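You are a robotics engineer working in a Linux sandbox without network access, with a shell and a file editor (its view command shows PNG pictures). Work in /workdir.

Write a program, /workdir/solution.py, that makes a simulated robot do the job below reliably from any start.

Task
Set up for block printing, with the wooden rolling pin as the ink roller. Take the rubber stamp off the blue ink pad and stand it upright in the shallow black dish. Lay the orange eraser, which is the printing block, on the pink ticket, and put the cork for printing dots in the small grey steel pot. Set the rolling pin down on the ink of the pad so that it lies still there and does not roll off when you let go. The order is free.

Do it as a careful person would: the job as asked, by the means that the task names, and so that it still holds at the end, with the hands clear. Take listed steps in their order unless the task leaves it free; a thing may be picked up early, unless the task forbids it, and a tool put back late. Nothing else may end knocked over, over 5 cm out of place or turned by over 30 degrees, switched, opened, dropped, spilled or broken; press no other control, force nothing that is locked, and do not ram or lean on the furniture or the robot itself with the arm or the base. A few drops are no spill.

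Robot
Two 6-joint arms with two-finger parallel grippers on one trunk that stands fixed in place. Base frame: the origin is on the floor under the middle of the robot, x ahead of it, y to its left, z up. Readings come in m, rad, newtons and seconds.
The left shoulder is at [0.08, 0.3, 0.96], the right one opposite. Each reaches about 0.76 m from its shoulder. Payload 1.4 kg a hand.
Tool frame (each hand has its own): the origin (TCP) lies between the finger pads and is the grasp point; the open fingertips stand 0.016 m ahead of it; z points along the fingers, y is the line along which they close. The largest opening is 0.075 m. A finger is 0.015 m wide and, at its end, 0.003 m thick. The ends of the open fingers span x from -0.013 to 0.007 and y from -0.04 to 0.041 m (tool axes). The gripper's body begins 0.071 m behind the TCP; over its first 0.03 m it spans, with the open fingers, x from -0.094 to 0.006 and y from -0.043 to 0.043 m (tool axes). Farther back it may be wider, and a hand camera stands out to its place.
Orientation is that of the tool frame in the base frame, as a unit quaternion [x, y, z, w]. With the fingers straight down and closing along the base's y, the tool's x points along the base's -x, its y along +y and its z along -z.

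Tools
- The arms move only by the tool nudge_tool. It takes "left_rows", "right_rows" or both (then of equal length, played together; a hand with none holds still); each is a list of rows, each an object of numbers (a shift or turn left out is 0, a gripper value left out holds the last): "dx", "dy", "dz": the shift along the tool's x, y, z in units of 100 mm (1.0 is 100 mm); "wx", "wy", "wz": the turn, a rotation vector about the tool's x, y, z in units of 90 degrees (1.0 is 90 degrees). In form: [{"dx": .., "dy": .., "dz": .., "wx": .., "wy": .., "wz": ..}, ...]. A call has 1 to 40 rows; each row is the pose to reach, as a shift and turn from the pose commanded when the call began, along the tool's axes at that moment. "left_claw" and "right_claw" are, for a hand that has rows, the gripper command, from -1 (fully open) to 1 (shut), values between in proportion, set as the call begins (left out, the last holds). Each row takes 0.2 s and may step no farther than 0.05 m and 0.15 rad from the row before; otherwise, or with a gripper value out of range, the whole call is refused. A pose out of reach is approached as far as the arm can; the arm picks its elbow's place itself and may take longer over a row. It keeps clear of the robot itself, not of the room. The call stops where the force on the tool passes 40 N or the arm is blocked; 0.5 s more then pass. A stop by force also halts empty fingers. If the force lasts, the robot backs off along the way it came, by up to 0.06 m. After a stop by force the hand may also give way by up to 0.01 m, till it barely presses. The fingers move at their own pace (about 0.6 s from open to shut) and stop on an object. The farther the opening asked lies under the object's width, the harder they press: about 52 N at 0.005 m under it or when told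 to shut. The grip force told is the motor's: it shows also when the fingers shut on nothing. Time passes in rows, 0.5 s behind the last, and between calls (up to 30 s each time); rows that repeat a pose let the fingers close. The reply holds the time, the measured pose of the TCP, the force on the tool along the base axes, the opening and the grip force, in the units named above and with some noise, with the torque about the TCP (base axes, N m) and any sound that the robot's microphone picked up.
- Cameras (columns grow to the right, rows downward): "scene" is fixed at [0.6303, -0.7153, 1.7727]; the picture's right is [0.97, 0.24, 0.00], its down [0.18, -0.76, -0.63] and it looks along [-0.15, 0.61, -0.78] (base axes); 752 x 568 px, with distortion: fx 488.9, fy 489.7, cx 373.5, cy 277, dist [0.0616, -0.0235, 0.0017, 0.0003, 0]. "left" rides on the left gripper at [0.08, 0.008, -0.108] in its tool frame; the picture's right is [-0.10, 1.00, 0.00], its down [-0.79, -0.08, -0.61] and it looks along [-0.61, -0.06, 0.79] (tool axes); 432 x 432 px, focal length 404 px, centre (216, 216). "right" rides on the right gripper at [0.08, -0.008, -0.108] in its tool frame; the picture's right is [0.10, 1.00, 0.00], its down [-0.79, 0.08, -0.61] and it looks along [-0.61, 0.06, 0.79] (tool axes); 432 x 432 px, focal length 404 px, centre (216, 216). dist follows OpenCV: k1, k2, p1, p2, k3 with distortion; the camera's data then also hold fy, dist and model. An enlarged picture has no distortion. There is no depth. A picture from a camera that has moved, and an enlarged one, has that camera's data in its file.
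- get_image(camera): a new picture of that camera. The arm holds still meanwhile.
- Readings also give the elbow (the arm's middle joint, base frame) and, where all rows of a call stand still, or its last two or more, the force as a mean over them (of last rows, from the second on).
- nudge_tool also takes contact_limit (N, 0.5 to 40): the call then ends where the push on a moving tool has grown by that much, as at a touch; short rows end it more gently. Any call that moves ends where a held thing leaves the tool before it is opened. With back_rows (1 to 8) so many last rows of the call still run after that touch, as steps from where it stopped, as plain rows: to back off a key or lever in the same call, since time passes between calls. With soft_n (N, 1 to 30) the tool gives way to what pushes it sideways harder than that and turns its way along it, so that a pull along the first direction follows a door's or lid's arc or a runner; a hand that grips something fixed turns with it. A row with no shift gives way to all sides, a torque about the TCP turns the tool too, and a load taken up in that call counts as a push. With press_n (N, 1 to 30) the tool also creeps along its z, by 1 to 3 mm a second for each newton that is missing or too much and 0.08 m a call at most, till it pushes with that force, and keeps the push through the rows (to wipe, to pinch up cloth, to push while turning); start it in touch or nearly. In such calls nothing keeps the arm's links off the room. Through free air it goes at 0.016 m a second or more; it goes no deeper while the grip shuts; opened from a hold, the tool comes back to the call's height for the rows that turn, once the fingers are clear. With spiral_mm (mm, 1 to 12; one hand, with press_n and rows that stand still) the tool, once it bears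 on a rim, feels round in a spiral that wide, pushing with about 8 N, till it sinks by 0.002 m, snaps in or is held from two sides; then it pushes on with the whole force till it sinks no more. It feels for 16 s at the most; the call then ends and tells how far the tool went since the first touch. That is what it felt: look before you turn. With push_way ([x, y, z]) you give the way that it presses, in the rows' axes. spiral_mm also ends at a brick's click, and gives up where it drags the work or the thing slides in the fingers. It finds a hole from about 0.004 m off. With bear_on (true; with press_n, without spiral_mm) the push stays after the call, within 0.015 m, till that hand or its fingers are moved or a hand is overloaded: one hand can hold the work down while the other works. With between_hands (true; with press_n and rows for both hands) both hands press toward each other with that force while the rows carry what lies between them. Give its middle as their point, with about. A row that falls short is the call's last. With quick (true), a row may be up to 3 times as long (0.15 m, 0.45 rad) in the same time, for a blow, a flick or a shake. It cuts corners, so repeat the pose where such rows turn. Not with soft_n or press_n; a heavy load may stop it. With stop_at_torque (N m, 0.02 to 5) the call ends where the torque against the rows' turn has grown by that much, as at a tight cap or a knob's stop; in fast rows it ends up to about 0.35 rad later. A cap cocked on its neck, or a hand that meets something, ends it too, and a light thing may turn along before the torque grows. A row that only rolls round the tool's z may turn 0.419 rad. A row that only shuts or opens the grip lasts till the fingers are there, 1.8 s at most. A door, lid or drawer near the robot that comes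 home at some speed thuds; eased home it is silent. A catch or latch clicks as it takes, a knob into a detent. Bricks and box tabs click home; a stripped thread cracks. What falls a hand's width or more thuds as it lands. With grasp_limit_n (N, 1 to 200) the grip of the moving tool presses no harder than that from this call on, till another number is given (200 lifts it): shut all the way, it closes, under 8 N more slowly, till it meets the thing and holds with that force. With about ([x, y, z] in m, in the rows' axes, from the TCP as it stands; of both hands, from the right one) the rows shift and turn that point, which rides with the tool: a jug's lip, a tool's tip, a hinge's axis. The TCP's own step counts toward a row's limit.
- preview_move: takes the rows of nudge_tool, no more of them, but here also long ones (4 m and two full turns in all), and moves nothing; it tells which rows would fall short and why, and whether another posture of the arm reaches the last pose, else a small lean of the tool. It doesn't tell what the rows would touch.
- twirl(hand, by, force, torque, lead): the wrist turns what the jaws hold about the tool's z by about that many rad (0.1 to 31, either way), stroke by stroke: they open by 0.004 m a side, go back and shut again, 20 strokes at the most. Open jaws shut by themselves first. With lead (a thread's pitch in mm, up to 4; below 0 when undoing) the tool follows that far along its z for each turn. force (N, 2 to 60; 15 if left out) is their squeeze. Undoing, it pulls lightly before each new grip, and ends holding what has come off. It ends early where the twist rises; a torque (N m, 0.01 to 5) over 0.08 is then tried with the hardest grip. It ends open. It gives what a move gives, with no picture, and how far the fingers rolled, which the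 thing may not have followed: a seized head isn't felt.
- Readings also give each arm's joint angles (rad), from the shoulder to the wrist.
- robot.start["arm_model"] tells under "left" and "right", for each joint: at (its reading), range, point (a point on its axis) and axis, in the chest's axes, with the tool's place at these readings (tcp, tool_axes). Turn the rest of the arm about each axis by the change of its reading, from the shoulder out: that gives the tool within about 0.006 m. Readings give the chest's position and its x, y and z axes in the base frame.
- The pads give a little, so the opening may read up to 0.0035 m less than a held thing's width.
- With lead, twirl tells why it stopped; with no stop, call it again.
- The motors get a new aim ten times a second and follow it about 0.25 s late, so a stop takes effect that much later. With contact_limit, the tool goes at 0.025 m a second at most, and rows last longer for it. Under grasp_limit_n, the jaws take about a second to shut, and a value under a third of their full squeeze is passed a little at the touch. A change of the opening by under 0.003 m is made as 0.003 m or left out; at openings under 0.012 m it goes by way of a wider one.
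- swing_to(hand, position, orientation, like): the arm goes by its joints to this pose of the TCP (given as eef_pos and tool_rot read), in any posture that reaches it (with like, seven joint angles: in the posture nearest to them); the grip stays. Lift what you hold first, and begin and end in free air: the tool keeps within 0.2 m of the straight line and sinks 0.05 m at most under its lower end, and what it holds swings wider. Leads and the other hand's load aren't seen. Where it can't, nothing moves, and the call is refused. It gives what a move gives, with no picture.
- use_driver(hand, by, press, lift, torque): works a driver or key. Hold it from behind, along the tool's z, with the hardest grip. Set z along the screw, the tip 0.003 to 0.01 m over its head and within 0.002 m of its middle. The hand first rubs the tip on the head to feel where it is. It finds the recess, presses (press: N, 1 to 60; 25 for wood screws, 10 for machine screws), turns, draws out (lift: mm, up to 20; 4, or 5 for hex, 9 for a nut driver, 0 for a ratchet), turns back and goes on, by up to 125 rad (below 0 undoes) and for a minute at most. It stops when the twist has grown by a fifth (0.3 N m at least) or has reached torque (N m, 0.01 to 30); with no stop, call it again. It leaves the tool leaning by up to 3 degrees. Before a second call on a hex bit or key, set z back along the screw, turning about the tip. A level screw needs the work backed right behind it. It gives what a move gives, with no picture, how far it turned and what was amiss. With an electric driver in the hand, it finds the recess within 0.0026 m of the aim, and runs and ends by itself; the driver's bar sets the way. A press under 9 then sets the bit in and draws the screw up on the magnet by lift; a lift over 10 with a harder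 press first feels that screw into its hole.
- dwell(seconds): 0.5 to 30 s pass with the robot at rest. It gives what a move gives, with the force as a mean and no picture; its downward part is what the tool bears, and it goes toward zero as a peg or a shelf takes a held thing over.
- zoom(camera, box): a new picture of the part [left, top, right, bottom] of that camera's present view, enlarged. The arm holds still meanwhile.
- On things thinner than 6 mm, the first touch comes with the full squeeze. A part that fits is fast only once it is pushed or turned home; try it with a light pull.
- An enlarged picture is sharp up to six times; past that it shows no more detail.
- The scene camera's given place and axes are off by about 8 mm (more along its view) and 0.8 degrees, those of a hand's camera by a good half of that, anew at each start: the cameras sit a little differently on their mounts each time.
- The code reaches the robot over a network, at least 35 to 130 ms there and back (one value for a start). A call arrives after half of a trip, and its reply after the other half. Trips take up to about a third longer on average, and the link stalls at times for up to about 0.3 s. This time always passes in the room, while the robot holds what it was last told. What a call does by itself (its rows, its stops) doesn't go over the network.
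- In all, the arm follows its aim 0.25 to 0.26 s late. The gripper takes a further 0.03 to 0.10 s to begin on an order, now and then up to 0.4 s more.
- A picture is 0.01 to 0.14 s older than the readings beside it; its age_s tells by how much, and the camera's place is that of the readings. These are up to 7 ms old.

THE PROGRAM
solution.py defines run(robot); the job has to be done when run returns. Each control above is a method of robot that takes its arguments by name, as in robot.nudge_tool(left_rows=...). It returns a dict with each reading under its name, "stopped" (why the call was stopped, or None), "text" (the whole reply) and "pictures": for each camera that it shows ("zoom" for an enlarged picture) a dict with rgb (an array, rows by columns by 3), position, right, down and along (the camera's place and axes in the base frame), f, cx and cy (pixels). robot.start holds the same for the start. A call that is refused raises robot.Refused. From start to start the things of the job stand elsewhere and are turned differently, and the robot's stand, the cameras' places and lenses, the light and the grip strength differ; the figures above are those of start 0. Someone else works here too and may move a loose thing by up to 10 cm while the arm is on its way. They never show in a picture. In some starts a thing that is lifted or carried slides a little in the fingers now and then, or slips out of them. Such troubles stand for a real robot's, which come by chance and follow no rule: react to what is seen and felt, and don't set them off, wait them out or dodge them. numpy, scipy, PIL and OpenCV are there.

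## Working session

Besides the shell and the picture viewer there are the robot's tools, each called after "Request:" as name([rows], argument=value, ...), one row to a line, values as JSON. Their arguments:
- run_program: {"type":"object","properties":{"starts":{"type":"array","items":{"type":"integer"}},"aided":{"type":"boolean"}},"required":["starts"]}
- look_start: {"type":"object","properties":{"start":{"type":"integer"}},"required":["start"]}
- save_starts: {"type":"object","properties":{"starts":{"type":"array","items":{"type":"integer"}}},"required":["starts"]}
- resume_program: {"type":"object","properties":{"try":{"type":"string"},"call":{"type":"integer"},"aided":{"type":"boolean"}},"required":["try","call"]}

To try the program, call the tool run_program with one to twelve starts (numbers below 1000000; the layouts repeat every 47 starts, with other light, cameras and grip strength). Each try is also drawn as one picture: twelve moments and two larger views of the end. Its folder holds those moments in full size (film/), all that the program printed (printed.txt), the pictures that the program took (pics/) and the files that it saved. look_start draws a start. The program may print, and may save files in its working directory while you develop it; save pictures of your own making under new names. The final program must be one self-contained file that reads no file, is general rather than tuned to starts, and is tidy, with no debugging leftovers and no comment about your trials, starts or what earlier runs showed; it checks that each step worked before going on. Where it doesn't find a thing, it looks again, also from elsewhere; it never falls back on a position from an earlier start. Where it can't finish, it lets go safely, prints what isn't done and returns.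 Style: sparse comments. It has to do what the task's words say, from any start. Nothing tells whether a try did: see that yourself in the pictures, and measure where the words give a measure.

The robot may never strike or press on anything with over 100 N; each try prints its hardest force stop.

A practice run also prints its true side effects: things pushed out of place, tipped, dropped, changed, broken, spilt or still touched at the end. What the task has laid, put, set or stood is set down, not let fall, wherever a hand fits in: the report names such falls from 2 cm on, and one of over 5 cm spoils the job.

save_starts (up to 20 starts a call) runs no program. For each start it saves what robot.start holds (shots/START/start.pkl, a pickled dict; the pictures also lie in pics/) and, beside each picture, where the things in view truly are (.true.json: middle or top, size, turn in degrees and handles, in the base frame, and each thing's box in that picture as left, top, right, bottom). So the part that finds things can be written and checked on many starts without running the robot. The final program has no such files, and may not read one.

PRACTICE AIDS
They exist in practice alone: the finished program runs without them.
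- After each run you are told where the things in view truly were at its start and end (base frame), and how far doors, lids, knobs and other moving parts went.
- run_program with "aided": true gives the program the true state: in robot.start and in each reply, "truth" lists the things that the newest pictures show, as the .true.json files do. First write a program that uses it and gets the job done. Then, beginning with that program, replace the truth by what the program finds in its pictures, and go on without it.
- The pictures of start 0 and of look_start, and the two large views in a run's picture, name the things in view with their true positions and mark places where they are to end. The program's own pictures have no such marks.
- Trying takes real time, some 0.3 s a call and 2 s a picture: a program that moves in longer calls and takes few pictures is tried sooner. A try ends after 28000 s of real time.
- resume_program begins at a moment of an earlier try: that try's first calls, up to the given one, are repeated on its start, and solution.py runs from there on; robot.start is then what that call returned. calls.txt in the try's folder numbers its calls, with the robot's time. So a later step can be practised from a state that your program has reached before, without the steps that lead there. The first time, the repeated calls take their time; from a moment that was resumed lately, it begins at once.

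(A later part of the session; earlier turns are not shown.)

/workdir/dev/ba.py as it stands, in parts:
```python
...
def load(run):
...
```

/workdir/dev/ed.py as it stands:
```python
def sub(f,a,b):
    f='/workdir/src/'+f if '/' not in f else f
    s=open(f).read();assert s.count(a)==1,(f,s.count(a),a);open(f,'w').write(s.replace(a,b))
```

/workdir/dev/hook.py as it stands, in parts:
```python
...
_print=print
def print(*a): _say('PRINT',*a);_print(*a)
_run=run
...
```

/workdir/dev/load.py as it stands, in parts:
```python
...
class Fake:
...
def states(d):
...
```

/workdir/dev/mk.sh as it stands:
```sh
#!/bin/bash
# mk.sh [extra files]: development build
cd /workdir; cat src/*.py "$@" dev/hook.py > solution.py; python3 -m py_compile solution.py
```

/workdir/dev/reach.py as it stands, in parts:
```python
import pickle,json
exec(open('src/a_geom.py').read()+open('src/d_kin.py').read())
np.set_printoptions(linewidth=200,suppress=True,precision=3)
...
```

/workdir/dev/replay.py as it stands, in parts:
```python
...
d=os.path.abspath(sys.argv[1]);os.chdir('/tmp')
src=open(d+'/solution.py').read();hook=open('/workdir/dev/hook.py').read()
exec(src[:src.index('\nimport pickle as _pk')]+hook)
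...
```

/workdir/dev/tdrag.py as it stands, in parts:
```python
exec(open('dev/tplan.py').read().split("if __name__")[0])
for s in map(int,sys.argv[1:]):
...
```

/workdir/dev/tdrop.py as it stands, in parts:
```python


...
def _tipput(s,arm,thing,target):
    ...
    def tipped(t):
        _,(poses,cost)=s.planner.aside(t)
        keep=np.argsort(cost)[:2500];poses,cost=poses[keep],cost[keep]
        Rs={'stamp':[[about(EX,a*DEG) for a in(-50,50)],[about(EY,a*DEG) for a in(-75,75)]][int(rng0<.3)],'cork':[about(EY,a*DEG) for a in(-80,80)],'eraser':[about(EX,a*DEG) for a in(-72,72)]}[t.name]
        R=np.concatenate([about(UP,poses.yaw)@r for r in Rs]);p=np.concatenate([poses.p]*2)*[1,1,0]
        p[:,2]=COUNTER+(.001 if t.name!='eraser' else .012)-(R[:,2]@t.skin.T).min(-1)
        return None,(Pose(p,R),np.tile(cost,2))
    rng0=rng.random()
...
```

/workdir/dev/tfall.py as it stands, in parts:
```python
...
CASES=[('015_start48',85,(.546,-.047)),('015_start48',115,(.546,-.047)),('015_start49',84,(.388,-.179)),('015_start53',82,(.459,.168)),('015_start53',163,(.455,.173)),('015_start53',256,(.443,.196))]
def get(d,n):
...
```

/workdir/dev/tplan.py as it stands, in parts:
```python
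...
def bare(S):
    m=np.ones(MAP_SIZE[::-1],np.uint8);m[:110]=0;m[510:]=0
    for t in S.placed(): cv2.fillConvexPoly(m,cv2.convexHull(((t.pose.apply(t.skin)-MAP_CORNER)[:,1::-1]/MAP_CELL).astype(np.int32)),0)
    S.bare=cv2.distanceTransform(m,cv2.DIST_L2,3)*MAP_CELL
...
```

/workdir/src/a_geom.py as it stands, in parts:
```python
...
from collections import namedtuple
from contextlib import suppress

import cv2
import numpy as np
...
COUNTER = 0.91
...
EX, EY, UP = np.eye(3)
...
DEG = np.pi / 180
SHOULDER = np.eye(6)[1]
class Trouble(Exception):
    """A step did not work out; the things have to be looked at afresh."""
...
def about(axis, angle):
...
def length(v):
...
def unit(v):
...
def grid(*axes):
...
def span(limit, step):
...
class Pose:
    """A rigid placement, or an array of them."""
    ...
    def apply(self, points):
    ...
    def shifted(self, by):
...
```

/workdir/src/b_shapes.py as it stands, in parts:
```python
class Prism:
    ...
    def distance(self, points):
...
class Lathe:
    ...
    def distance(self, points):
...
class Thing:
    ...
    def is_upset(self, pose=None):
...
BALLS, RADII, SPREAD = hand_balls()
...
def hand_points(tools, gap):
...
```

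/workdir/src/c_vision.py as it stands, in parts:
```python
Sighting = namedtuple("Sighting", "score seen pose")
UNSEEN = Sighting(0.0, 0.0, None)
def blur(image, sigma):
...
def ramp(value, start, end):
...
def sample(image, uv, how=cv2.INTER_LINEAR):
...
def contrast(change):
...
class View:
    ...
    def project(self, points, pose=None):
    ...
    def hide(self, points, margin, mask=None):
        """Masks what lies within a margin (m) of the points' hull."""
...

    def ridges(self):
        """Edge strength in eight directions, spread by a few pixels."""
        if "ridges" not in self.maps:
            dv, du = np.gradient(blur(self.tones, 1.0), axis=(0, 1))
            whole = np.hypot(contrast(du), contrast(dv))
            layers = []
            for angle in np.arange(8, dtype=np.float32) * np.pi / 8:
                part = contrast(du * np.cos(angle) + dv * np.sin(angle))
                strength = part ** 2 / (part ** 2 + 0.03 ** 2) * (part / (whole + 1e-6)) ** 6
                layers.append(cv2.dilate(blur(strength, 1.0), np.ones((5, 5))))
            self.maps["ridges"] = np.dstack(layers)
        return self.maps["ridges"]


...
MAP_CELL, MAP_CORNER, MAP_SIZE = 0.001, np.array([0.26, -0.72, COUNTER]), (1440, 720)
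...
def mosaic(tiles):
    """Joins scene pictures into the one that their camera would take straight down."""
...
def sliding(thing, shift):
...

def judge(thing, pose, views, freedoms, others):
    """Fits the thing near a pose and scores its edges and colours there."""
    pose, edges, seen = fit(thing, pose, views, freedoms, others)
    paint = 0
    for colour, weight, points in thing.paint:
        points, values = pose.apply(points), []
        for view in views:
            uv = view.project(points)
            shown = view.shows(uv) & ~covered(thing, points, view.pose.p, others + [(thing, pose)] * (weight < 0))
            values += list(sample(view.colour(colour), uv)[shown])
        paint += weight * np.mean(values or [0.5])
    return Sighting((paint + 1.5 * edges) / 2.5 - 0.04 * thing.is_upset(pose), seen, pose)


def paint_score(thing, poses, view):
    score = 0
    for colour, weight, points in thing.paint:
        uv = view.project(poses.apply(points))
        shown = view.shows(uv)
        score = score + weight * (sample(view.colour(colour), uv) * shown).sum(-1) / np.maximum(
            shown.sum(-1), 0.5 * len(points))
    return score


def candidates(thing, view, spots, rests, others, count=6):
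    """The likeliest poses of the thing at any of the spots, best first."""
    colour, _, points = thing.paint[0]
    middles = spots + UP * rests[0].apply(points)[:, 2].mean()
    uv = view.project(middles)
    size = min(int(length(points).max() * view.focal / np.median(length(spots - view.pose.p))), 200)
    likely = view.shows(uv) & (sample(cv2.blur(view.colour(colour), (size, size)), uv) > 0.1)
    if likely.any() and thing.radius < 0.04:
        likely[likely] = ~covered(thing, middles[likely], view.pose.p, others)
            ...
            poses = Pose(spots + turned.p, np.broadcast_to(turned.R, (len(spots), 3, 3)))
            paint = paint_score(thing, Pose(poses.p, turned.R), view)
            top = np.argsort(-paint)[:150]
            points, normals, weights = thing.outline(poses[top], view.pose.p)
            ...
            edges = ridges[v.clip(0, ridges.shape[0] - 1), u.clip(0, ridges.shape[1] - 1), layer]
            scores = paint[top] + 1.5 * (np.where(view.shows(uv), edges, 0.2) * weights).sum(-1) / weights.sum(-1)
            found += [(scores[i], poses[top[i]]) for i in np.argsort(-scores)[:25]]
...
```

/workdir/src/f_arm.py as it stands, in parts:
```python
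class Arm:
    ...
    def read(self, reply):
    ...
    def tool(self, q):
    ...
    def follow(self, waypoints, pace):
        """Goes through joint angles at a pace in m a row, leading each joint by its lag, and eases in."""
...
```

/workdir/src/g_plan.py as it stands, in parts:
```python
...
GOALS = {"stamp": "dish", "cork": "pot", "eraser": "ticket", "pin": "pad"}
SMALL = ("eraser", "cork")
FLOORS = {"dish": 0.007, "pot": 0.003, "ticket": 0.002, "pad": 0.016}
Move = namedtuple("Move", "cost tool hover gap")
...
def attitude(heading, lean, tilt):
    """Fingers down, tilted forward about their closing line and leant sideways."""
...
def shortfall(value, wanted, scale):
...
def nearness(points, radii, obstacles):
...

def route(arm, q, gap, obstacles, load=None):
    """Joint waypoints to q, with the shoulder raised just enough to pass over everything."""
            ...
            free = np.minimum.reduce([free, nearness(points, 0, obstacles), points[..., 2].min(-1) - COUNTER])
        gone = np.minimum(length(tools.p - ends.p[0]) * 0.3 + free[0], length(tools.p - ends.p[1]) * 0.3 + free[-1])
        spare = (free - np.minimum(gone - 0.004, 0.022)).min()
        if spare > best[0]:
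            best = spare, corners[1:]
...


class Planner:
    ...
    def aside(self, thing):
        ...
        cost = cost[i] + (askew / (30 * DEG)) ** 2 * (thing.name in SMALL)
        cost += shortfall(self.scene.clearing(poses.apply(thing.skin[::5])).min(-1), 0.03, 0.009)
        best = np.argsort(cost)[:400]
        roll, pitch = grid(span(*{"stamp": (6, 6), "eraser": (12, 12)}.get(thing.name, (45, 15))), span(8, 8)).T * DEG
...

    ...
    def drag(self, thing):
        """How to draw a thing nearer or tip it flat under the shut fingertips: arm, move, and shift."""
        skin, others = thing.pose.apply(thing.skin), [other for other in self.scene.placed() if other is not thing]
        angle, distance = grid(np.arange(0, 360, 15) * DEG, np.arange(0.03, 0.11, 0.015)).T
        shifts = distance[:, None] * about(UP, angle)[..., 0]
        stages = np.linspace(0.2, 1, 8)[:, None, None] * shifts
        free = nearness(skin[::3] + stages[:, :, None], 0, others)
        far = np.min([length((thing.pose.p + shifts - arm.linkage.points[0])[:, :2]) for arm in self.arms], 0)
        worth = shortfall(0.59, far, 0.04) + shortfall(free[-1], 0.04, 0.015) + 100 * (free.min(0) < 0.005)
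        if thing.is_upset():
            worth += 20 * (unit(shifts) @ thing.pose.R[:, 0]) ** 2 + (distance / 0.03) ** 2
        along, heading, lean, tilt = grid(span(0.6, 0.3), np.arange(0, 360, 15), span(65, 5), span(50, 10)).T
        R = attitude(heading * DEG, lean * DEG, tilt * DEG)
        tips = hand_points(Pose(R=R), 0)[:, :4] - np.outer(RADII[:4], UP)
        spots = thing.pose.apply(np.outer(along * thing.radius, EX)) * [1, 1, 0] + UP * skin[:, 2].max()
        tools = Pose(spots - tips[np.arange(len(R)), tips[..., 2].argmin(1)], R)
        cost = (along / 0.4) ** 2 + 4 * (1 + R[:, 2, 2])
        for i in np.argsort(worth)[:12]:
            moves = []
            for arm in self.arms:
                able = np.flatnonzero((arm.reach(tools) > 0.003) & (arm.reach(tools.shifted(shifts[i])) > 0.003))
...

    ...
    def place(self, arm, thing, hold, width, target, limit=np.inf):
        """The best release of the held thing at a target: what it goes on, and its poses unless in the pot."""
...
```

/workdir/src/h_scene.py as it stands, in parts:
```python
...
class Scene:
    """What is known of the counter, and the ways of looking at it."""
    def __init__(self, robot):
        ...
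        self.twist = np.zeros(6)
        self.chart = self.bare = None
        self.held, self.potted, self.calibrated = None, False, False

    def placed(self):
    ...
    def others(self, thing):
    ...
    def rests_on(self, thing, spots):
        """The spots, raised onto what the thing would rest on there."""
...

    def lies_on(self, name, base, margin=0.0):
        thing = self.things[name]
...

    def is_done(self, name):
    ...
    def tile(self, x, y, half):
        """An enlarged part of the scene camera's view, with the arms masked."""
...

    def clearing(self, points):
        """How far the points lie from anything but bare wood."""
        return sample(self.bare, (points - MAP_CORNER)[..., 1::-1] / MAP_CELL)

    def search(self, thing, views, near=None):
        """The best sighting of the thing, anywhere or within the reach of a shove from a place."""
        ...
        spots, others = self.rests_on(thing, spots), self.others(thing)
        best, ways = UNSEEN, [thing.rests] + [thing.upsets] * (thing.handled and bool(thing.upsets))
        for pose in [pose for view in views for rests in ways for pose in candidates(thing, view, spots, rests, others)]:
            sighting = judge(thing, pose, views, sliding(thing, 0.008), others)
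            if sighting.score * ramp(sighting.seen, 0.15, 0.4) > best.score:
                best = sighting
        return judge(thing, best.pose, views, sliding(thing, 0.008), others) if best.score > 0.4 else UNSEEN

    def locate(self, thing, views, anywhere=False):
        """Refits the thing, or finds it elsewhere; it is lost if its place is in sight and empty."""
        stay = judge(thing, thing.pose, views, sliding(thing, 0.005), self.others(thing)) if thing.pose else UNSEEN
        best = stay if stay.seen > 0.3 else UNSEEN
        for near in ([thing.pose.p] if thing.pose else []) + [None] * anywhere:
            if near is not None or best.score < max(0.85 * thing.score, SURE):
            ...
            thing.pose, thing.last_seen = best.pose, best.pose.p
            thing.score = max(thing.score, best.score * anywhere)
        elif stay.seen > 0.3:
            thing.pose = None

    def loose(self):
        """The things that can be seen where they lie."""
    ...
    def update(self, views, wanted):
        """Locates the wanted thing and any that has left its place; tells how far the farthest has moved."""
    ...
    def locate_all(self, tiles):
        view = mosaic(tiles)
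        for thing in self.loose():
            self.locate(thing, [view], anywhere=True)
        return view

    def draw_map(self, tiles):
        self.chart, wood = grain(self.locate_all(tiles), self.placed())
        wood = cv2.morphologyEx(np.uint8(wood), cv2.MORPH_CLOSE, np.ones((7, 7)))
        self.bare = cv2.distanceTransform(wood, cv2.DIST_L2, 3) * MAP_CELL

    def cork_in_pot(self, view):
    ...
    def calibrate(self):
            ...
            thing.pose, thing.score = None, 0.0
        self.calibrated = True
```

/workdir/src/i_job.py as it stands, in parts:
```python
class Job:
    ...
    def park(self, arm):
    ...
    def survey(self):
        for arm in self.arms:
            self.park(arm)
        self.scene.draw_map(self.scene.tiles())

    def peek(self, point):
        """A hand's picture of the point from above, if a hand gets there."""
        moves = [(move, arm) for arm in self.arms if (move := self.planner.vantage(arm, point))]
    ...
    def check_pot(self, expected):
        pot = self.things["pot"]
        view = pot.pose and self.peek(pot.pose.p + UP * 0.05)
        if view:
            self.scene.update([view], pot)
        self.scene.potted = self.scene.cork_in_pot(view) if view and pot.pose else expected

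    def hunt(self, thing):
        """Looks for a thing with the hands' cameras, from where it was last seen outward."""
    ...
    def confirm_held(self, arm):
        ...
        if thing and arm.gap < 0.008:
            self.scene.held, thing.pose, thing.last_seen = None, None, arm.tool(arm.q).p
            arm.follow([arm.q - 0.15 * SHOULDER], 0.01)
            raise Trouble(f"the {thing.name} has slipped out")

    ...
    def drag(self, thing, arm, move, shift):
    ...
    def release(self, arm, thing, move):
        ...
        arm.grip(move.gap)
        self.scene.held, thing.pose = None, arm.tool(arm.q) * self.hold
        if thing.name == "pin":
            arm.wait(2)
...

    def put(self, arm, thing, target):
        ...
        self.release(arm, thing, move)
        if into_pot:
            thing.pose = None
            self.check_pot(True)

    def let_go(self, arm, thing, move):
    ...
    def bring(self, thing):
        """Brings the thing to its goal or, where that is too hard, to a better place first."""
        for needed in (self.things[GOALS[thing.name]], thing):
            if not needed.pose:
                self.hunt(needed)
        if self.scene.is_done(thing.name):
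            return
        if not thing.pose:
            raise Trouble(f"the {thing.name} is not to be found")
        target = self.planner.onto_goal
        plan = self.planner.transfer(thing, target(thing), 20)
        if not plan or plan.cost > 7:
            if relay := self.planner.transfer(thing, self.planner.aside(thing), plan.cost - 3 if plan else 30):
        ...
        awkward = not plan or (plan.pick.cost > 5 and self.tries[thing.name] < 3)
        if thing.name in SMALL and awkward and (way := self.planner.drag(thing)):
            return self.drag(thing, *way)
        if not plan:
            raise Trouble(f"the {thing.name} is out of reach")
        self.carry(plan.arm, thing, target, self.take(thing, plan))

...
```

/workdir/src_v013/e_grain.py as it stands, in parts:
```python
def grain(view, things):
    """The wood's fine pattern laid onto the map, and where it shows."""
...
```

```bash
cd /workdir && python3 - <<'E'
import pickle,numpy as np
L=pickle.load(open(f'/workdir/runs/015_start49/log.pkl','rb'));last=None
for i,(n,k,r) in enumerate(L):
    for t in r.get('truth',[]):
        if t['name']=='rubber stamp' and i>80 and (last is None or np.abs(np.subtract(t['centre'],last)).max()>.002):
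            last=t['centre'];print(i,t['centre'],t['tilt'])
            if i>90:
                for j in range(i-5,i+1): print('    ',j,L[j][0],[x for x in L[j][1] if 'rows' in x],L[j][2].get('right_eef_pos'),L[j][2].get('left_eef_pos'))
E
```

```text
81 [0.388, -0.179, 0.932] 110
482 [-0.166, -0.908, 0.1] 62
     477 zoom [] None None
     478 nudge_tool ['right_rows'] [0.3548, -0.3005, 1.271] [0.109, 0.5856, 1.2754]
     479 nudge_tool ['right_rows'] [0.466, -0.1807, 1.0367] [0.1089, 0.5857, 1.2754]
     480 nudge_tool ['right_rows'] [0.4678, -0.1799, 1.0331] [0.109, 0.5856, 1.2754]
     481 get_image [] None None
     482 nudge_tool ['right_rows'] [0.4107, -0.2555, 0.9896] [0.109, 0.5856, 1.2754]
483 [-0.165, -0.86, 0.016] 89
     478 nudge_tool ['right_rows'] [0.3548, -0.3005, 1.271] [0.109, 0.5856, 1.2754]
     479 nudge_tool ['right_rows'] [0.466, -0.1807, 1.0367] [0.1089, 0.5857, 1.2754]
     480 nudge_tool ['right_rows'] [0.4678, -0.1799, 1.0331] [0.109, 0.5856, 1.2754]
     481 get_image [] None None
     482 nudge_tool ['right_rows'] [0.4107, -0.2555, 0.9896] [0.109, 0.5856, 1.2754]
     483 nudge_tool ['right_rows'] [0.4648, -0.2702, 1.0313] [0.109, 0.5856, 1.2754]
```

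```bash
cd /workdir && python3 - <<'E'
exec(open('dev/ed.py').read())
sub('g_plan.py','''        gone = np.minimum(length(tools.p - ends.p[0]) * 0.3 + free[0], length(tools.p - ends.p[1]) * 0.3 + free[-1])
        spare = (free - np.minimum(gone - 0.004, 0.022)).min()
''','''        spare = margin(tools, free, 0.3, 0.022)
        if load is None:
            spare = min(spare, margin(tools, (hand_points(tools, gap)[..., 2] - RADII).min(-1) - COUNTER, 0.5, 0.1))
''')
sub('g_plan.py','''def route(arm, q, gap, obstacles, load=None):''','''def margin(tools, free, slope, wanted):
    """By how much a path keeps the wanted distance, which it may build up from both ends at a slope."""
    ramps = [length(tools.p - tools.p[end]) * slope + free[end] - 0.004 for end in (0, -1)]
    return (free - np.minimum(np.minimum(*ramps), wanted)).min()


def route(arm, q, gap, obstacles, load=None):''')
sub('g_plan.py','"dish": 0.007,','"dish": 0.005,')
# vision: what is new since the first survey
sub('c_vision.py','''    def ridges(self):''','''    def compare(self, earlier):
        """Adds the colour "new": what has changed since an earlier picture from the same place."""
        change = blur(self.tones - earlier.tones, 1.5)
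        change = ramp(contrast(change - np.median(change[self.mask > 0], 0)), 0.06, 0.14)
        self.maps["new"] = cv2.dilate(np.maximum(change, 1 - earlier.mask), np.ones((3, 3)))

    def ridges(self):''')
sub('c_vision.py','''def judge(thing, pose, views, freedoms, others):''','''def paint_of(thing, pose, view):
    """An upset thing shows other faces than usual, but it shows as new."""
    if "new" in view.maps and thing.is_upset(pose):
        return [("new", 0.8, thing.skin[::len(thing.skin) // 24])]
    return thing.paint


def judge(thing, pose, views, freedoms, others):''')
sub('c_vision.py','''    for colour, weight, points in thing.paint:
        points, values''','''    for colour, weight, points in paint_of(thing, pose, views[0]):
        points, values''')
sub('c_vision.py','''def paint_score(thing, poses, view):
    score = 0
    for colour, weight, points in thing.paint:''','''def paint_score(paint, poses, view):
    score = 0
    for colour, weight, points in paint:''')
sub('c_vision.py','''    colour, _, points = thing.paint[0]
''','''    paint = paint_of(thing, rests[0], view)
    colour, _, points = paint[0]
''')
sub('c_vision.py','''            paint = paint_score(thing, Pose(poses.p, turned.R), view)
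            top = np.argsort(-paint)[:150]''','''            colours = paint_score(paint, Pose(poses.p, turned.R), view)
            top = np.argsort(-colours)[:150]''')
sub('c_vision.py','scores = paint[top] +','scores = colours[top] +')
sub('h_scene.py','''        best, ways = UNSEEN, [thing.rests] + [thing.upsets] * (thing.handled and bool(thing.upsets))
        for pose in [pose for view in views for rests in ways for pose in candidates(thing, view, spots, rests, others)]:
            sighting = judge(thing, pose, views, sliding(thing, 0.008), others)
            if sighting.score * ramp(sighting.seen, 0.15, 0.4) > best.score:
                best = sighting
        return judge(thing, best.pose, views, sliding(thing, 0.008), others) if best.score > 0.4 else UNSEEN
''','''        best, ways = UNSEEN, [thing.rests] + [thing.upsets] * (thing.handled and bool(thing.upsets))

        def rate(pose):
            score, seen, pose = judge(thing, pose, views, sliding(thing, 0.008), others)
            if "new" in views[0].maps and not (thing.pose and length(pose.p - thing.pose.p) < thing.radius):
                score -= 0.2 * (1 - sample(views[0].colour("new"), views[0].project(pose.apply(thing.skin))).mean())
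            return Sighting(score * ramp(seen, 0.15, 0.4), seen, pose)

        for view, rests in product(views, ways):
            best = max([best, *map(rate, candidates(thing, view, spots, rests, others))], key=lambda s: s.score)
        return rate(best.pose) if best.score > 0.4 else UNSEEN
''')
sub('a_geom.py','from contextlib import suppress\n','from contextlib import suppress\nfrom itertools import product\n')
sub('h_scene.py','''            thing.score = max(thing.score, best.score * anywhere)
''','''            thing.score = thing.score or best.score
''')
sub('h_scene.py','''        view = mosaic(tiles)
        for thing in self.loose():
            self.locate(thing, [view], anywhere=True)
        return view
''','''        view = mosaic(tiles)
        if self.first:
            view.compare(self.first)
        for thing in self.loose():
            self.locate(thing, [view], anywhere=True)
        return view
''')
sub('h_scene.py','''        self.chart, wood = grain(self.locate_all(tiles), self.placed())
        wood = cv2.morphologyEx(np.uint8(wood), cv2.MORPH_CLOSE, np.ones((7, 7)))
        self.bare = cv2.distanceTransform(wood, cv2.DIST_L2, 3) * MAP_CELL
''','''        view = self.locate_all(tiles)
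        self.first = self.first or view
        self.chart, wood = grain(view, self.placed())
        foreign = cv2.morphologyEx(np.uint8(wood == 0), cv2.MORPH_OPEN, np.ones((7, 7)))
        for thing in self.placed():
            view.hide(thing.pose.apply(thing.skin), 0.012, foreign)
        self.bare = cv2.distanceTransform(1 - foreign, cv2.DIST_L2, 3) * MAP_CELL
''')
sub('h_scene.py','self.chart = self.bare = None','self.first = self.chart = self.bare = None')
sub('h_scene.py','''        self.calibrated = True
''','''        self.first, self.calibrated = None, True
''')
sub('h_scene.py','''    def clearing(self, points):
        """How far the points lie from anything but bare wood."""
        return sample(self.bare, (points - MAP_CORNER)[..., 1::-1] / MAP_CELL)
''','''    def clearing(self, thing, poses):
        """How far the thing would lie from other things, and from the counter's edges and clutter."""
        points = poses.apply(thing.skin[::5])
        edges = sample(self.bare, (points - MAP_CORNER)[..., 1::-1] / MAP_CELL).min(-1)
        return nearness(points, 0, [other for other, _ in self.others(thing)]), edges
''')
sub('h_scene.py','''    def lies_on(self''','''    def land(self, pose):
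        """The held thing has left the hand in this pose; it is expected at rest straight below."""
        thing, self.held = self.held, None
        spot = self.rests_on(thing, np.array([[*pose.p[:2], COUNTER]]))[0]
        thing.pose, thing.last_seen = Pose(spot, about(UP, pose.yaw)) * thing.rests[0], spot

    def lies_on(self''')
sub('g_plan.py','''        cost += shortfall(self.scene.clearing(poses.apply(thing.skin[::5])).min(-1), 0.03, 0.009)
''','''        free, edges = self.scene.clearing(thing, poses)
        cost += shortfall(free, 0.035, 0.01) + shortfall(edges, 0.07, 0.018)
''')
s=open('src/g_plan.py').read()
a=s.index('        skin, others = thing.pose.apply(thing.skin)');b=s.index('        cost = (along / 0.4)')
s=s[:a]+'''        angle, distance = grid(np.arange(0, 360, 15) * DEG, np.arange(0.03, 0.11, 0.015)).T
        shifts = distance[:, None] * about(UP, angle)[..., 0]
        stages = np.linspace(0.2, 1, 8)[:, None, None] * shifts
        free, edges = self.scene.clearing(thing, thing.pose.shifted(stages))
        far = np.min([length((thing.pose.p + shifts - arm.linkage.points[0])[:, :2]) for arm in self.arms], 0)
        worth = shortfall(0.59, far, 0.04) + shortfall(free[-1], 0.045, 0.012) + shortfall(edges[-1], 0.07, 0.018)
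        worth += 100 * (free.min(0) < min(0.005, self.scene.clearing(thing, thing.pose)[0]))
        if thing.is_upset() and thing.name in SMALL:
            worth += 20 * (unit(shifts) @ thing.pose.R[:, 0]) ** 2 + (distance / 0.03) ** 2
        skin = thing.pose.apply(thing.skin)
        top = skin[skin[:, 2] > skin[:, 2].max() - 0.002]
        reach = top[length(top - top.mean(0)).argmax()] - top.mean(0)
        along, heading, lean, tilt = grid(span(0.6, 0.3), np.arange(0, 360, 15), span(65, 5), span(50, 10)).T
        R = attitude(heading * DEG, lean * DEG, tilt * DEG)
        tips = hand_points(Pose(R=R), 0)[:, :4] - np.outer(RADII[:4], UP)
        tools = Pose(top.mean(0) + np.outer(along, reach) - tips[np.arange(len(R)), tips[..., 2].argmin(1)], R)
'''+s[b:]
open('src/g_plan.py','w').write(s)
sub('g_plan.py','reach = top[length(top - top.mean(0)).argmax()] - top.mean(0)','reach = thing.pose.R[:, 0] * [1, 1, 0] * np.ptp(top @ thing.pose.R[:, 0]) / 2')
sub('i_job.py','''            self.scene.held, thing.pose, thing.last_seen = None, None, arm.tool(arm.q).p
            arm.follow([arm.q - 0.15 * SHOULDER], 0.01)
''','''            self.scene.land(arm.tool(arm.q) * self.hold)
            arm.follow([arm.q - 0.15 * SHOULDER], 0.01)
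            if thing.name == "cork":
                self.check_pot(False)
''')
sub('i_job.py','''        self.scene.held, thing.pose = None, arm.tool(arm.q) * self.hold
''','''        self.scene.land(arm.tool(arm.q) * self.hold)
''')
sub('i_job.py','''        if into_pot:
            thing.pose = None
            self.check_pot(True)
''','''        if into_pot:
            self.check_pot(True)
''')
sub('i_job.py','''        pot = self.things["pot"]
        view = pot.pose and self.peek(pot.pose.p + UP * 0.05)
        if view:
            self.scene.update([view], pot)
        self.scene.potted = self.scene.cork_in_pot(view) if view and pot.pose else expected
''','''        pot, cork = self.things["pot"], self.things["cork"]
        landed, cork.pose = cork.pose, None
        view = pot.pose and self.peek(pot.pose.p + UP * 0.05)
        if view:
            self.scene.update([view], pot)
        self.scene.potted = self.scene.cork_in_pot(view) if view and pot.pose else expected
        cork.pose = None if self.scene.potted else landed
''')
sub('i_job.py','''        for arm in self.arms:
            self.park(arm)

    def check_hold''','''        for arm in self.arms:
            self.park(arm)
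        if not thing.pose:
            self.scene.first = None

    def check_hold''')
sub('i_job.py','''        if not thing.pose:
            raise Trouble(f"the {thing.name} is not to be found")
        target''','''        for needed in (self.things[GOALS[thing.name]], thing):
            if not needed.pose:
                self.tries[thing.name] += 2
                raise Trouble(f"the {needed.name} is not to be found")
        target''')
sub('i_job.py','''        if thing.name in SMALL and awkward and (way := self.planner.drag(thing)):
            return self.drag(thing, *way)
        if not plan:
''','''        if awkward and (thing.name in SMALL or (thing.is_upset() and not plan)) and (way := self.planner.drag(thing)):
            return self.drag(thing, *way)
        if not plan:
            if view := self.peek(thing.pose.p):
                self.scene.update([view], thing)
''')
sub('i_job.py','''        for needed in (self.things[GOALS[thing.name]], thing):
            if not needed.pose:
                self.hunt(needed)
        if self.scene.is_done(thing.name):
            return
        for needed in (self.things[GOALS[thing.name]], thing):
            if not needed.pose:
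                self.tries[thing.name] += 2
                raise Trouble(f"the {needed.name} is not to be found")
''','''        for needed in (self.things[GOALS[thing.name]], thing):
            if not needed.pose:
                self.hunt(needed)
            if self.scene.is_done(thing.name):
                return
            if not needed.pose:
                self.tries[thing.name] += 2
                raise Trouble(f"the {needed.name} is not to be found")
''')
sub('dev/tplan.py',"    for t in S.placed(): cv2.fillConvexPoly","    for t in []: cv2.fillConvexPoly")
E
cat > dev/tfall6.py <<'E'
exec(open('dev/tfall.py').read().split("if __name__")[0])
for d,n,xy in CASES:
    L=pickle.load(open(f'shots/0/start.pkl','rb'));S=Scene(Fake(L));V,th=get(d,n);S.things=th;t=th['stamp']
    first=[V[0] for k,V,_,h in states('runs/'+d) if len(V)==1 and V[0].rgb.shape[1]>1000][1];V[0].compare(first);t.handled=True;t.score=.77
    for guess in (None,np.add(xy,[.04,-.03])):
        t.pose=None if guess is None else Pose([*guess,COUNTER]);t0=time.time();f=S.search(t,V,t.pose and t.pose.p);S.locate(t,V,True)
        print(d,n,f'{f.score:.2f}',t.pose and (t.is_upset(),(t.pose.apply(UP[None]*.039)[0,:2]-xy)*1e3),f'{time.time()-t0:.0f}s',end=' | ')
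    print()
E
python3 dev/tfall6.py; python3 dev/tdrag.py 26 45
```

```text
015_start48 85 0.65 (True, array([1.96, 6.7 ])) 2s | 015_start48 85 0.65 (True, array([1.96, 6.7 ])) 3s | 
015_start48 115 0.65 (True, array([1.96, 6.7 ])) 2s | 015_start48 115 0.65 (True, array([1.96, 6.7 ])) 3s | 
015_start49 84 0.69 (True, array([ 3.78, -1.98])) 2s | 015_start49 84 0.69 (True, array([ 3.78, -1.98])) 2s | 
015_start53 82 0.65 (True, array([ 0.46, -3.21])) 3s | 015_start53 82 0.66 (True, array([ 0.46, -3.21])) 2s | 
015_start53 163 0.67 (True, array([2.94, 0.22])) 3s | 015_start53 163 0.67 (True, array([2.94, 0.22])) 2s | 
015_start53 256 0.66 (True, array([ 0.59, -3.14])) 3s | 015_start53 256 0.66 (True, array([ 0.59, -3.14])) 2s | 
26 left 1.9446949245582554 l-55 t-20 57.38539285169341 [[ 2.91 -3.82  9.06]] [-90.93  52.5    0.  ] [19.53 68.16 36.13 19.88 73.73 92.7 ] 0.5862782001495361
45 right 2.0506725557752663 l-60 t10 60.50129576889633 [[-0.76  5.2   8.6 ]] [-105.    0.    0.] [ 23.05  66.83  39.15  13.57  86.99 -85.99] 0.2517995834350586
```

```bash
cd /workdir && python3 - <<'E'
exec(open('dev/ed.py').read())
sub('c_vision.py','''    """An upset thing shows other faces than usual, but it shows as new."""
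    if "new" in view.maps and thing.is_upset(pose):''','''    """The fallen stamp shows other colours than usual, but it shows as new."""
    if "new" in view.maps and thing.name == "stamp" and thing.is_upset(pose):''')
sub('dev/tdrop.py',"for a in(-72,72)","for a in(-72,-80,72,80)")
sub('dev/tdrop.py',"p=np.concatenate([poses.p]*2)","p=np.concatenate([poses.p]*len(Rs))")
sub('dev/tdrop.py',"np.tile(cost,2)","np.tile(cost,len(Rs))")
sub('dev/tdrop.py',"(.001 if t.name!='eraser' else .012)","(.001 if t.name!='eraser' else .004)")
E
dev/mk.sh dev/tdrop.py
```

```text
(no output)
```

Request:
run_program(starts=[55,57,96,100], aided=true)

```text
start 55: the program crashed; ended at 236 s after 111 calls; force stops 0; side effects: stamp is still touched; picture: runs/016_start55/film.png
truly, at the start (base frame, m): rubber stamp middle [0.514, -0.103, 0.963], turned -90.0 degrees; dark dish middle [0.558, -0.269, 0.926], turned 90.0 degrees; eraser middle [0.629, 0.019, 0.916], turned -8.0 degrees; laundry ticket middle [0.631, 0.269, 0.911], turned -166.0 degrees; cork middle [0.5, 0.112, 0.921], turned -87.0 degrees; small steel pot middle [0.477, 0.217, 0.943], turned 114.0 degrees; rolling pin middle [0.425, -0.103, 0.938], turned -90.0 degrees; ink pad top [0.514, -0.103, 0.924], turned -90.0 degrees; ink pad middle [0.55, -0.103, 0.918], turned -90.0 degrees
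truly, at the end (base frame, m): rubber stamp middle [0.55, -0.265, 0.998], turned -31.0 degrees; dark dish middle [0.558, -0.269, 0.926], turned 90.0 degrees; eraser middle [0.629, 0.019, 0.916], turned -8.0 degrees; laundry ticket middle [0.631, 0.269, 0.911], turned -166.0 degrees; cork middle [0.5, 0.112, 0.921], turned -87.0 degrees; small steel pot middle [0.477, 0.217, 0.943], turned 114.0 degrees; rolling pin middle [0.425, -0.103, 0.938], turned -90.0 degrees; ink pad top [0.514, -0.104, 0.924], turned -90.0 degrees; ink pad middle [0.55, -0.104, 0.918], turned -90.0 degrees; marker pen middle [0.8, -0.213, 0.919], turned -90.0 degrees
truly, parts that move: cupboard door turns from 0 (shut) to 94 (open) degrees: 0 at the start, 0 to 0 on the way, 0 at the end
real 277 cpu 30 sim 235.3 calls 111
Traceback (most recent call last):
  File "solution.py", line 1794, in run
    try:_run(r)
        ~~~~^^^
  File "solution.py", line 1707, in run
    job.work()
    ~~~~~~~~^^
  File "solution.py", line 1696, in work
    self.bring(self.things[name])
    ~~~~~~~~~~^^^^^^^^^^^^^^^^^^^
  File "solution.py", line 1666, in bring
    self.carry(plan.arm, thing, target, self.take(thing, plan))
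    ~~~~~~~~~~^^^^^^^^^^^^^^^^^^^^^^^^^^^^^^^^^^^^^^^^^^^^^^^^^
  File "solution.py", line 1635, in carry
    return self.put(arm, thing, target)
           ~~~~~~~~^^^^^^^^^^^^^^^^^^^^
  File "solution.py", line 1754, in g
    r=f(*a,**k)
  File "solution.py", line 1715, in _tipput
    if thing.name in _done or thing.name=='pin': return _put(s,arm,thing,target)
                                                        ~~~~^^^^^^^^^^^^^^^^^^^^
  File "solution.py", line 1602, in put
    move, into_pot = self.line_up(arm, thing, target)
                     ~~~~~~~~~~~~^^^^^^^^^^^^^^^^^^^^
  File "solution.py", line 1581, in line_up
    moved = self.look(arm, goal)
  File "solution.py", line 1754, in g
    r=f(*a,**k)
  File "solution.py", line 1516, in look
    return self.scene.update(views, wanted)
           ~~~~~~~~~~~~~~~~~^^^^^^^^^^^^^^^
  File "solution.py", line 1754, in g
    r=f(*a,**k)
  File "solution.py", line 1371, in update
    sighting = judge(thing, before, sharp, sliding(thing, 0.005), self.others(thing))
  File "solution.py", line 1766, in judge
    r=_judge(thing,*a);_J.setdefault(thing.name,[]).append(r);return r
  File "solution.py", line 546, in judge
    for colour, weight, points in paint_of(thing, pose, views[0]):
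                                                        ~~~~~^^^
IndexError: list index out of range

start 57: the program crashed; ended at 566 s after 243 calls; force stops 0; side effects: stamp tipped; stamp on the floor; picture: runs/016_start57/film.png
truly, at the start (base frame, m): rubber stamp middle [0.514, 0.019, 0.963], turned -90.0 degrees; dark dish middle [0.6, -0.229, 0.926], turned 56.0 degrees; eraser middle [0.697, 0.156, 0.916], turned -63.0 degrees; laundry ticket middle [0.665, 0.349, 0.911], turned 151.0 degrees; cork middle [0.588, 0.255, 0.921], turned 5.0 degrees; small steel pot middle [0.481, 0.378, 0.943], turned 82.0 degrees; rolling pin middle [0.414, 0.085, 0.938], turned -88.0 degrees; ink pad top [0.514, 0.019, 0.924], turned -90.0 degrees; ink pad middle [0.55, 0.019, 0.918], turned -90.0 degrees
truly, at the end (base frame, m): dark dish middle [0.6, -0.229, 0.926], turned 56.0 degrees; eraser middle [0.697, 0.156, 0.916], turned -63.0 degrees; laundry ticket middle [0.665, 0.349, 0.911], turned 151.0 degrees; cork middle [0.477, 0.389, 0.924], turned -19.0 degrees; small steel pot middle [0.481, 0.378, 0.943], turned 82.0 degrees; rolling pin middle [0.414, 0.085, 0.938], turned -88.0 degrees; ink pad top [0.514, 0.019, 0.924], turned -90.0 degrees; ink pad middle [0.55, 0.019, 0.918], turned -90.0 degrees
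the stamp is not to be found
real 614 cpu 56 sim 566.0 calls 243
Traceback (most recent call last):
  File "solution.py", line 1794, in run
    try:_run(r)
        ~~~~^^^
  File "solution.py", line 1707, in run
    job.work()
    ~~~~~~~~^^
  File "solution.py", line 1696, in work
    self.bring(self.things[name])
    ~~~~~~~~~~^^^^^^^^^^^^^^^^^^^
  File "solution.py", line 1666, in bring
    self.carry(plan.arm, thing, target, self.take(thing, plan))
    ~~~~~~~~~~^^^^^^^^^^^^^^^^^^^^^^^^^^^^^^^^^^^^^^^^^^^^^^^^^
  File "solution.py", line 1635, in carry
    return self.put(arm, thing, target)
           ~~~~~~~~^^^^^^^^^^^^^^^^^^^^
  File "solution.py", line 1754, in g
    r=f(*a,**k)
  File "solution.py", line 1715, in _tipput
    if thing.name in _done or thing.name=='pin': return _put(s,arm,thing,target)
                                                        ~~~~^^^^^^^^^^^^^^^^^^^^
  File "solution.py", line 1612, in put
    self.check_pot(True)
    ~~~~~~~~~~~~~~^^^^^^
  File "solution.py", line 1468, in check_pot
    self.scene.update([view], pot)
    ~~~~~~~~~~~~~~~~~^^^^^^^^^^^^^
  File "solution.py", line 1754, in g
    r=f(*a,**k)
  File "solution.py", line 1371, in update
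    sighting = judge(thing, before, sharp, sliding(thing, 0.005), self.others(thing))
  File "solution.py", line 1766, in judge
    r=_judge(thing,*a);_J.setdefault(thing.name,[]).append(r);return r
  File "solution.py", line 546, in judge
    for colour, weight, points in paint_of(thing, pose, views[0]):
                                                        ~~~~~^^^
IndexError: list index out of range

start 96: the program crashed; ended at 332 s after 149 calls; force stops 0; side effects: stamp tipped; picture: runs/016_start96/film.png
truly, at the start (base frame, m): rubber stamp middle [0.514, 0.084, 0.963], turned -90.0 degrees; dark dish middle [0.559, -0.19, 0.926], turned -100.0 degrees; eraser middle [0.689, 0.25, 0.916], turned 29.0 degrees; laundry ticket middle [0.601, 0.431, 0.911], turned 57.0 degrees; cork middle [0.543, 0.262, 0.921], turned -149.0 degrees; small steel pot middle [0.481, 0.462, 0.943], turned 74.0 degrees; rolling pin middle [0.425, 0.084, 0.938], turned -90.0 degrees; ink pad top [0.514, 0.084, 0.924], turned -90.0 degrees; ink pad middle [0.55, 0.084, 0.918], turned -90.0 degrees
truly, at the end (base frame, m): rubber stamp middle [0.522, -0.095, 0.94], turned -177.0 degrees; dark dish middle [0.56, -0.191, 0.926], turned -100.0 degrees; eraser middle [0.689, 0.25, 0.916], turned 29.0 degrees; laundry ticket middle [0.601, 0.431, 0.911], turned 57.0 degrees; cork middle [0.489, 0.471, 0.924], turned 108.0 degrees; small steel pot middle [0.481, 0.462, 0.943], turned 73.0 degrees; rolling pin middle [0.425, 0.084, 0.938], turned -90.0 degrees; ink pad top [0.514, 0.084, 0.924], turned -90.0 degrees; ink pad middle [0.55, 0.084, 0.918], turned -90.0 degrees
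something has been moved
something has been moved
the cork cannot be put there as it is held
real 389 cpu 44 sim 331.8 calls 149
Traceback (most recent call last):
  File "solution.py", line 1794, in run
    try:_run(r)
        ~~~~^^^
  File "solution.py", line 1707, in run
    job.work()
    ~~~~~~~~^^
  File "solution.py", line 1696, in work
    self.bring(self.things[name])
    ~~~~~~~~~~^^^^^^^^^^^^^^^^^^^
  File "solution.py", line 1666, in bring
    self.carry(plan.arm, thing, target, self.take(thing, plan))
    ~~~~~~~~~~^^^^^^^^^^^^^^^^^^^^^^^^^^^^^^^^^^^^^^^^^^^^^^^^^
  File "solution.py", line 1635, in carry
    return self.put(arm, thing, target)
           ~~~~~~~~^^^^^^^^^^^^^^^^^^^^
  File "solution.py", line 1754, in g
    r=f(*a,**k)
  File "solution.py", line 1715, in _tipput
    if thing.name in _done or thing.name=='pin': return _put(s,arm,thing,target)
                                                        ~~~~^^^^^^^^^^^^^^^^^^^^
  File "solution.py", line 1612, in put
    self.check_pot(True)
    ~~~~~~~~~~~~~~^^^^^^
  File "solution.py", line 1468, in check_pot
    self.scene.update([view], pot)
    ~~~~~~~~~~~~~~~~~^^^^^^^^^^^^^
  File "solution.py", line 1754, in g
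    r=f(*a,**k)
  File "solution.py", line 1371, in update
    sighting = judge(thing, before, sharp, sliding(thing, 0.005), self.others(thing))
  File "solution.py", line 1766, in judge
    r=_judge(thing,*a);_J.setdefault(thing.name,[]).append(r);return r
  File "solution.py", line 546, in judge
    for colour, weight, points in paint_of(thing, pose, views[0]):
                                                        ~~~~~^^^
IndexError: list index out of range

start 100: the program crashed; ended at 447 s after 219 calls; force stops 0; side effects: none; picture: runs/016_start100/film.png
truly, at the start (base frame, m): rubber stamp middle [0.514, -0.11, 0.963], turned -90.0 degrees; dark dish middle [0.548, -0.259, 0.926], turned 88.0 degrees; eraser middle [0.655, 0.113, 0.916], turned -164.0 degrees; laundry ticket middle [0.618, 0.212, 0.911], turned 47.0 degrees; cork middle [0.539, 0.071, 0.921], turned 114.0 degrees; small steel pot middle [0.477, 0.235, 0.943], turned 38.0 degrees; rolling pin middle [0.425, -0.11, 0.938], turned -90.0 degrees; ink pad top [0.514, -0.11, 0.924], turned -90.0 degrees; ink pad middle [0.55, -0.11, 0.918], turned -90.0 degrees
truly, at the end (base frame, m): rubber stamp middle [0.553, -0.272, 0.953], turned -40.0 degrees; dark dish middle [0.548, -0.259, 0.926], turned 88.0 degrees; eraser middle [0.655, 0.113, 0.916], turned -164.0 degrees; laundry ticket middle [0.618, 0.212, 0.911], turned 47.0 degrees; cork middle [0.481, 0.224, 0.924], turned 149.0 degrees; small steel pot middle [0.477, 0.235, 0.943], turned 38.0 degrees; rolling pin middle [0.425, -0.11, 0.938], turned -90.0 degrees; ink pad top [0.51, -0.108, 0.924], turned -89.0 degrees; ink pad middle [0.546, -0.107, 0.918], turned -89.0 degrees; lunch plate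 middle [0.86, 0.15, 0.922], turned -90.0 degrees
truly, parts that move: cupboard door turns from 0 (shut) to 94 (open) degrees: 0 at the start, 0 to 0 on the way, 0 at the end
real 506 cpu 61 sim 447.0 calls 219
Traceback (most recent call last):
  File "solution.py", line 1794, in run
    try:_run(r)
        ~~~~^^^
  File "solution.py", line 1707, in run
    job.work()
    ~~~~~~~~^^
  File "solution.py", line 1696, in work
    self.bring(self.things[name])
    ~~~~~~~~~~^^^^^^^^^^^^^^^^^^^
  File "solution.py", line 1666, in bring
    self.carry(plan.arm, thing, target, self.take(thing, plan))
    ~~~~~~~~~~^^^^^^^^^^^^^^^^^^^^^^^^^^^^^^^^^^^^^^^^^^^^^^^^^
  File "solution.py", line 1635, in carry
    return self.put(arm, thing, target)
           ~~~~~~~~^^^^^^^^^^^^^^^^^^^^
  File "solution.py", line 1754, in g
    r=f(*a,**k)
  File "solution.py", line 1715, in _tipput
    if thing.name in _done or thing.name=='pin': return _put(s,arm,thing,target)
                                                        ~~~~^^^^^^^^^^^^^^^^^^^^
  File "solution.py", line 1612, in put
    self.check_pot(True)
    ~~~~~~~~~~~~~~^^^^^^
  File "solution.py", line 1468, in check_pot
    self.scene.update([view], pot)
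    ~~~~~~~~~~~~~~~~~^^^^^^^^^^^^^
  File "solution.py", line 1754, in g
    r=f(*a,**k)
  File "solution.py", line 1371, in update
    sighting = judge(thing, before, sharp, sliding(thing, 0.005), self.others(thing))
  File "solution.py", line 1766, in judge
    r=_judge(thing,*a);_J.setdefault(thing.name,[]).append(r);return r
  File "solution.py", line 546, in judge
    for colour, weight, points in paint_of(thing, pose, views[0]):
                                                        ~~~~~^^^
IndexError: list index out of range
```

```bash
cd /workdir && python3 - <<'E'
exec(open('dev/ed.py').read())
sub('c_vision.py','''def paint_of(thing, pose, view):''','''def paint_of(thing, pose, views):''')
sub('c_vision.py','''    if "new" in view.maps and thing.name == "stamp" and thing.is_upset(pose):''','''    if thing.name == "stamp" and thing.is_upset(pose) and any("new" in view.maps for view in views):''')
sub('c_vision.py','paint_of(thing, pose, views[0])','paint_of(thing, pose, views)')
sub('c_vision.py','paint_of(thing, rests[0], view)','paint_of(thing, rests[0], [view])')
sub('dev/hook.py','''    try:_run(r)
''','''    try:_run(r)
    except Exception as e:
        import traceback;_print('CRASH',repr(e),[f'{f.name}:{f.lineno}' for f in traceback.extract_tb(e.__traceback__)][-5:])
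''')
E
cat > dev/tr.sh <<'E'
#!/bin/bash
# tr.sh RUNDIR [lines]: short trace
grep -E "TAKE|DRAG|PRINT|STOP|UPSET|LOST|slid" /workdir/runs/$1/trace.txt | sed -E 's/see .* moved/moved/; s/ +/ /g' | cut -c1-100 | awk '{k=$0; sub(/^[0-9]+s #[0-9]+ (moved [0-9]+ )?/,"",k); if(k!=p)print; p=k}' | head -${2:-40}
E
cat > dev/where.py <<'E'
import pickle,sys,numpy as np
L=pickle.load(open(f'/workdir/runs/{sys.argv[1]}/log.pkl','rb'));last=None
for i,(n,k,r) in enumerate(L):
    for t in r.get('truth',[]):
        if sys.argv[2] in t['name'] and 'centre' in t and int(sys.argv[3])<=i<=int(sys.argv[4]) and (last is None or np.abs(np.subtract(t['centre'],last)).max()>.004): last=t['centre'];print(i,t['centre'],t['yaw'],t['tilt'],end=' | ')
print()
E
chmod +x dev/tr.sh; for s in 55 57 96 100; do echo == $s; dev/tr.sh 016_start$s 14; python3 dev/where.py 016_start$s stamp 70 170; done
```

```text
== 55
114s #48 TAKE stamp right 0.2/0.2 h41 l0 t20 [ 499.2 -102.4 984.6] gap 55
153s #68 slid [-4.5 -0. 10.2 -0. -3.2 0. ]
184s #89 moved 0 UPSET ['stamp'] 
184s #89 TAKE stamp right 2.2/2.2 h90 l-5 t40 [490.7 -26.9 929.4] gap 63
199s #94 moved 4 UPSET ['stamp'] 
70 [0.489, -0.024, 1.002] 166.0 52 | 73 [0.499, -0.018, 0.983] 167.0 52 | 74 [0.499, -0.017, 0.977] 167.0 52 | 77 [0.5, -0.016, 0.969] 167.0 52 | 78 [0.504, -0.016, 0.97] 166.0 52 | 79 [0.509, -0.014, 0.966] 166.0 53 | 80 [0.507, -0.016, 0.96] 167.0 52 | 82 [0.509, -0.002, 0.926] 166.0 89 | 105 [0.496, -0.007, 0.938] 161.0 87 | 106 [0.503, -0.004, 0.946] 161.0 88 | 107 [0.516, -0.092, 1.024] 107.0 80 | 108 [0.54, -0.209, 1.02] -1.0 25 | 109 [0.55, -0.265, 0.998] -31.0 5 | 
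== 57
113s #48 TAKE stamp right 0.6/0.6 h31 l0 t35 [512.8 29. 983.7] gap 55
153s #68 moved 0 UPSET ['stamp'] 
182s #86 moved 0 LOST ['stamp']
392s #149 PRINT the stamp is not to be found
392s #153 moved 0 LOST ['stamp']
392s #153 TAKE cork left 1.2/1.8 h-79 l8 t35 [582.7 275.4 929.6] gap 39
409s #158 moved 0 LOST ['stamp']
437s #174 moved 0 UPSET ['cork'] LOST ['stamp']
460s #189 DRAG cork left 0.1 h90 l-10 t-0 [503.6 147.4 966. ] [30. 0. 0.]
479s #195 moved 1 UPSET ['cork'] LOST ['stamp']
504s #211 moved 0 LOST ['stamp']
504s #211 TAKE cork left 0.7/1.4 h-5 l-4 t30 [509.3 144.6 928.6] gap 41
521s #216 moved 0 LOST ['stamp']
540s #229 slid [ 4.5 0. -6. -0. 5.7 -0. ]
70 [0.389, -0.19, 0.969] -2.0 75 | 74 [0.401, -0.179, 0.965] -3.0 75 | 75 [0.414, -0.173, 0.954] -2.0 75 | 76 [0.416, -0.172, 0.959] -2.0 76 | 78 [0.414, -0.174, 0.949] -2.0 75 | 79 [0.404, -0.24, 0.016] 88.0 89 | 
== 96
115s #48 TAKE stamp right 1.0/1.0 h20 l0 t45 [516.6 81.3 983.2] gap 55
158s #70 slid [-0.3 -0. 3.2 0. 2. -0. ]
184s #87 moved 0 LOST ['stamp']
216s #94 TAKE stamp right 0.3/0.3 h8 l0 t25 [523.6 -74.7 970.3] gap 55
226s #99 PRINT something has been moved
238s #105 TAKE stamp right 0.3/0.3 h81 l0 t25 [438.9 -80.3 970.3] gap 55
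254s #110 moved inf LOST ['stamp']
254s #110 PRINT something has been moved
266s #116 moved 0 LOST ['stamp']
266s #116 TAKE cork left 0.4/1.1 h110 l0 t-15 [549.1 262.4 927.3] gap 45
286s #122 moved 1 LOST ['stamp']
301s #132 PRINT the cork cannot be put there as it is held
309s #136 moved 0 LOST ['stamp']
70 [0.513, -0.09, 0.998] 180.0 50 | 72 [0.51, -0.091, 0.993] 180.0 50 | 73 [0.519, -0.089, 0.973] 180.0 50 | 76 [0.519, -0.089, 0.963] 180.0 50 | 78 [0.523, -0.088, 0.958] 180.0 50 | 80 [0.522, -0.095, 0.94] -177.0 63 | 
== 100
115s #49 TAKE stamp right 0.2/0.2 h39 l0 t20 [ 509.2 -116. 984.6] gap 55
159s #72 slid [-3.2 -0. 4.8 -0. -2.9 -0. ]
178s #83 moved 0 UPSET ['stamp'] 
178s #83 TAKE stamp right 7.9/17.2 h73 l-16 t25 [506.5 -52. 935.7] gap 63
196s #88 moved 1 UPSET ['stamp'] 
233s #105 slid [-5.1 0. 6.4 -0. 8.1 0. ]
267s #127 TAKE cork left 1.1/1.7 h14 l-4 t35 [529.7 64.3 928.4] gap 43
315s #150 moved 0 UPSET ['cork'] 
338s #165 DRAG cork left 0.0 h-105 l5 t0 [446.4 154.9 966. ] [ 21.2 -21.2 0. ]
358s #171 moved 0 UPSET ['cork'] 
385s #189 TAKE cork left 0.8/1.6 h-31 l-4 t30 [441.7 130.3 928.6] gap 41
70 [0.5, -0.034, 0.968] -179.0 50 | 73 [0.503, -0.031, 0.963] -179.0 50 | 74 [0.505, -0.028, 0.951] -179.0 50 | 76 [0.512, -0.023, 0.932] 180.0 77 | 99 [0.5, -0.022, 0.95] -180.0 76 | 100 [0.503, -0.02, 0.962] -180.0 77 | 101 [0.503, -0.087, 1.027] 137.0 94 | 102 [0.532, -0.188, 1.031] -3.0 48 | 103 [0.558, -0.274, 1.0] -40.0 7 | 106 [0.562, -0.278, 1.008] -40.0 7 | 108 [0.558, -0.279, 0.979] -40.0 7 | 112 [0.554, -0.277, 0.979] -40.0 7 | 113 [0.551, -0.276, 0.97] -40.0 7 | 115 [0.55, -0.276, 0.96] -40.0 7 | 116 [0.549, -0.276, 0.956] -40.0 7 | 119 [0.553, -0.272, 0.953] -40.0 0 | 
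```

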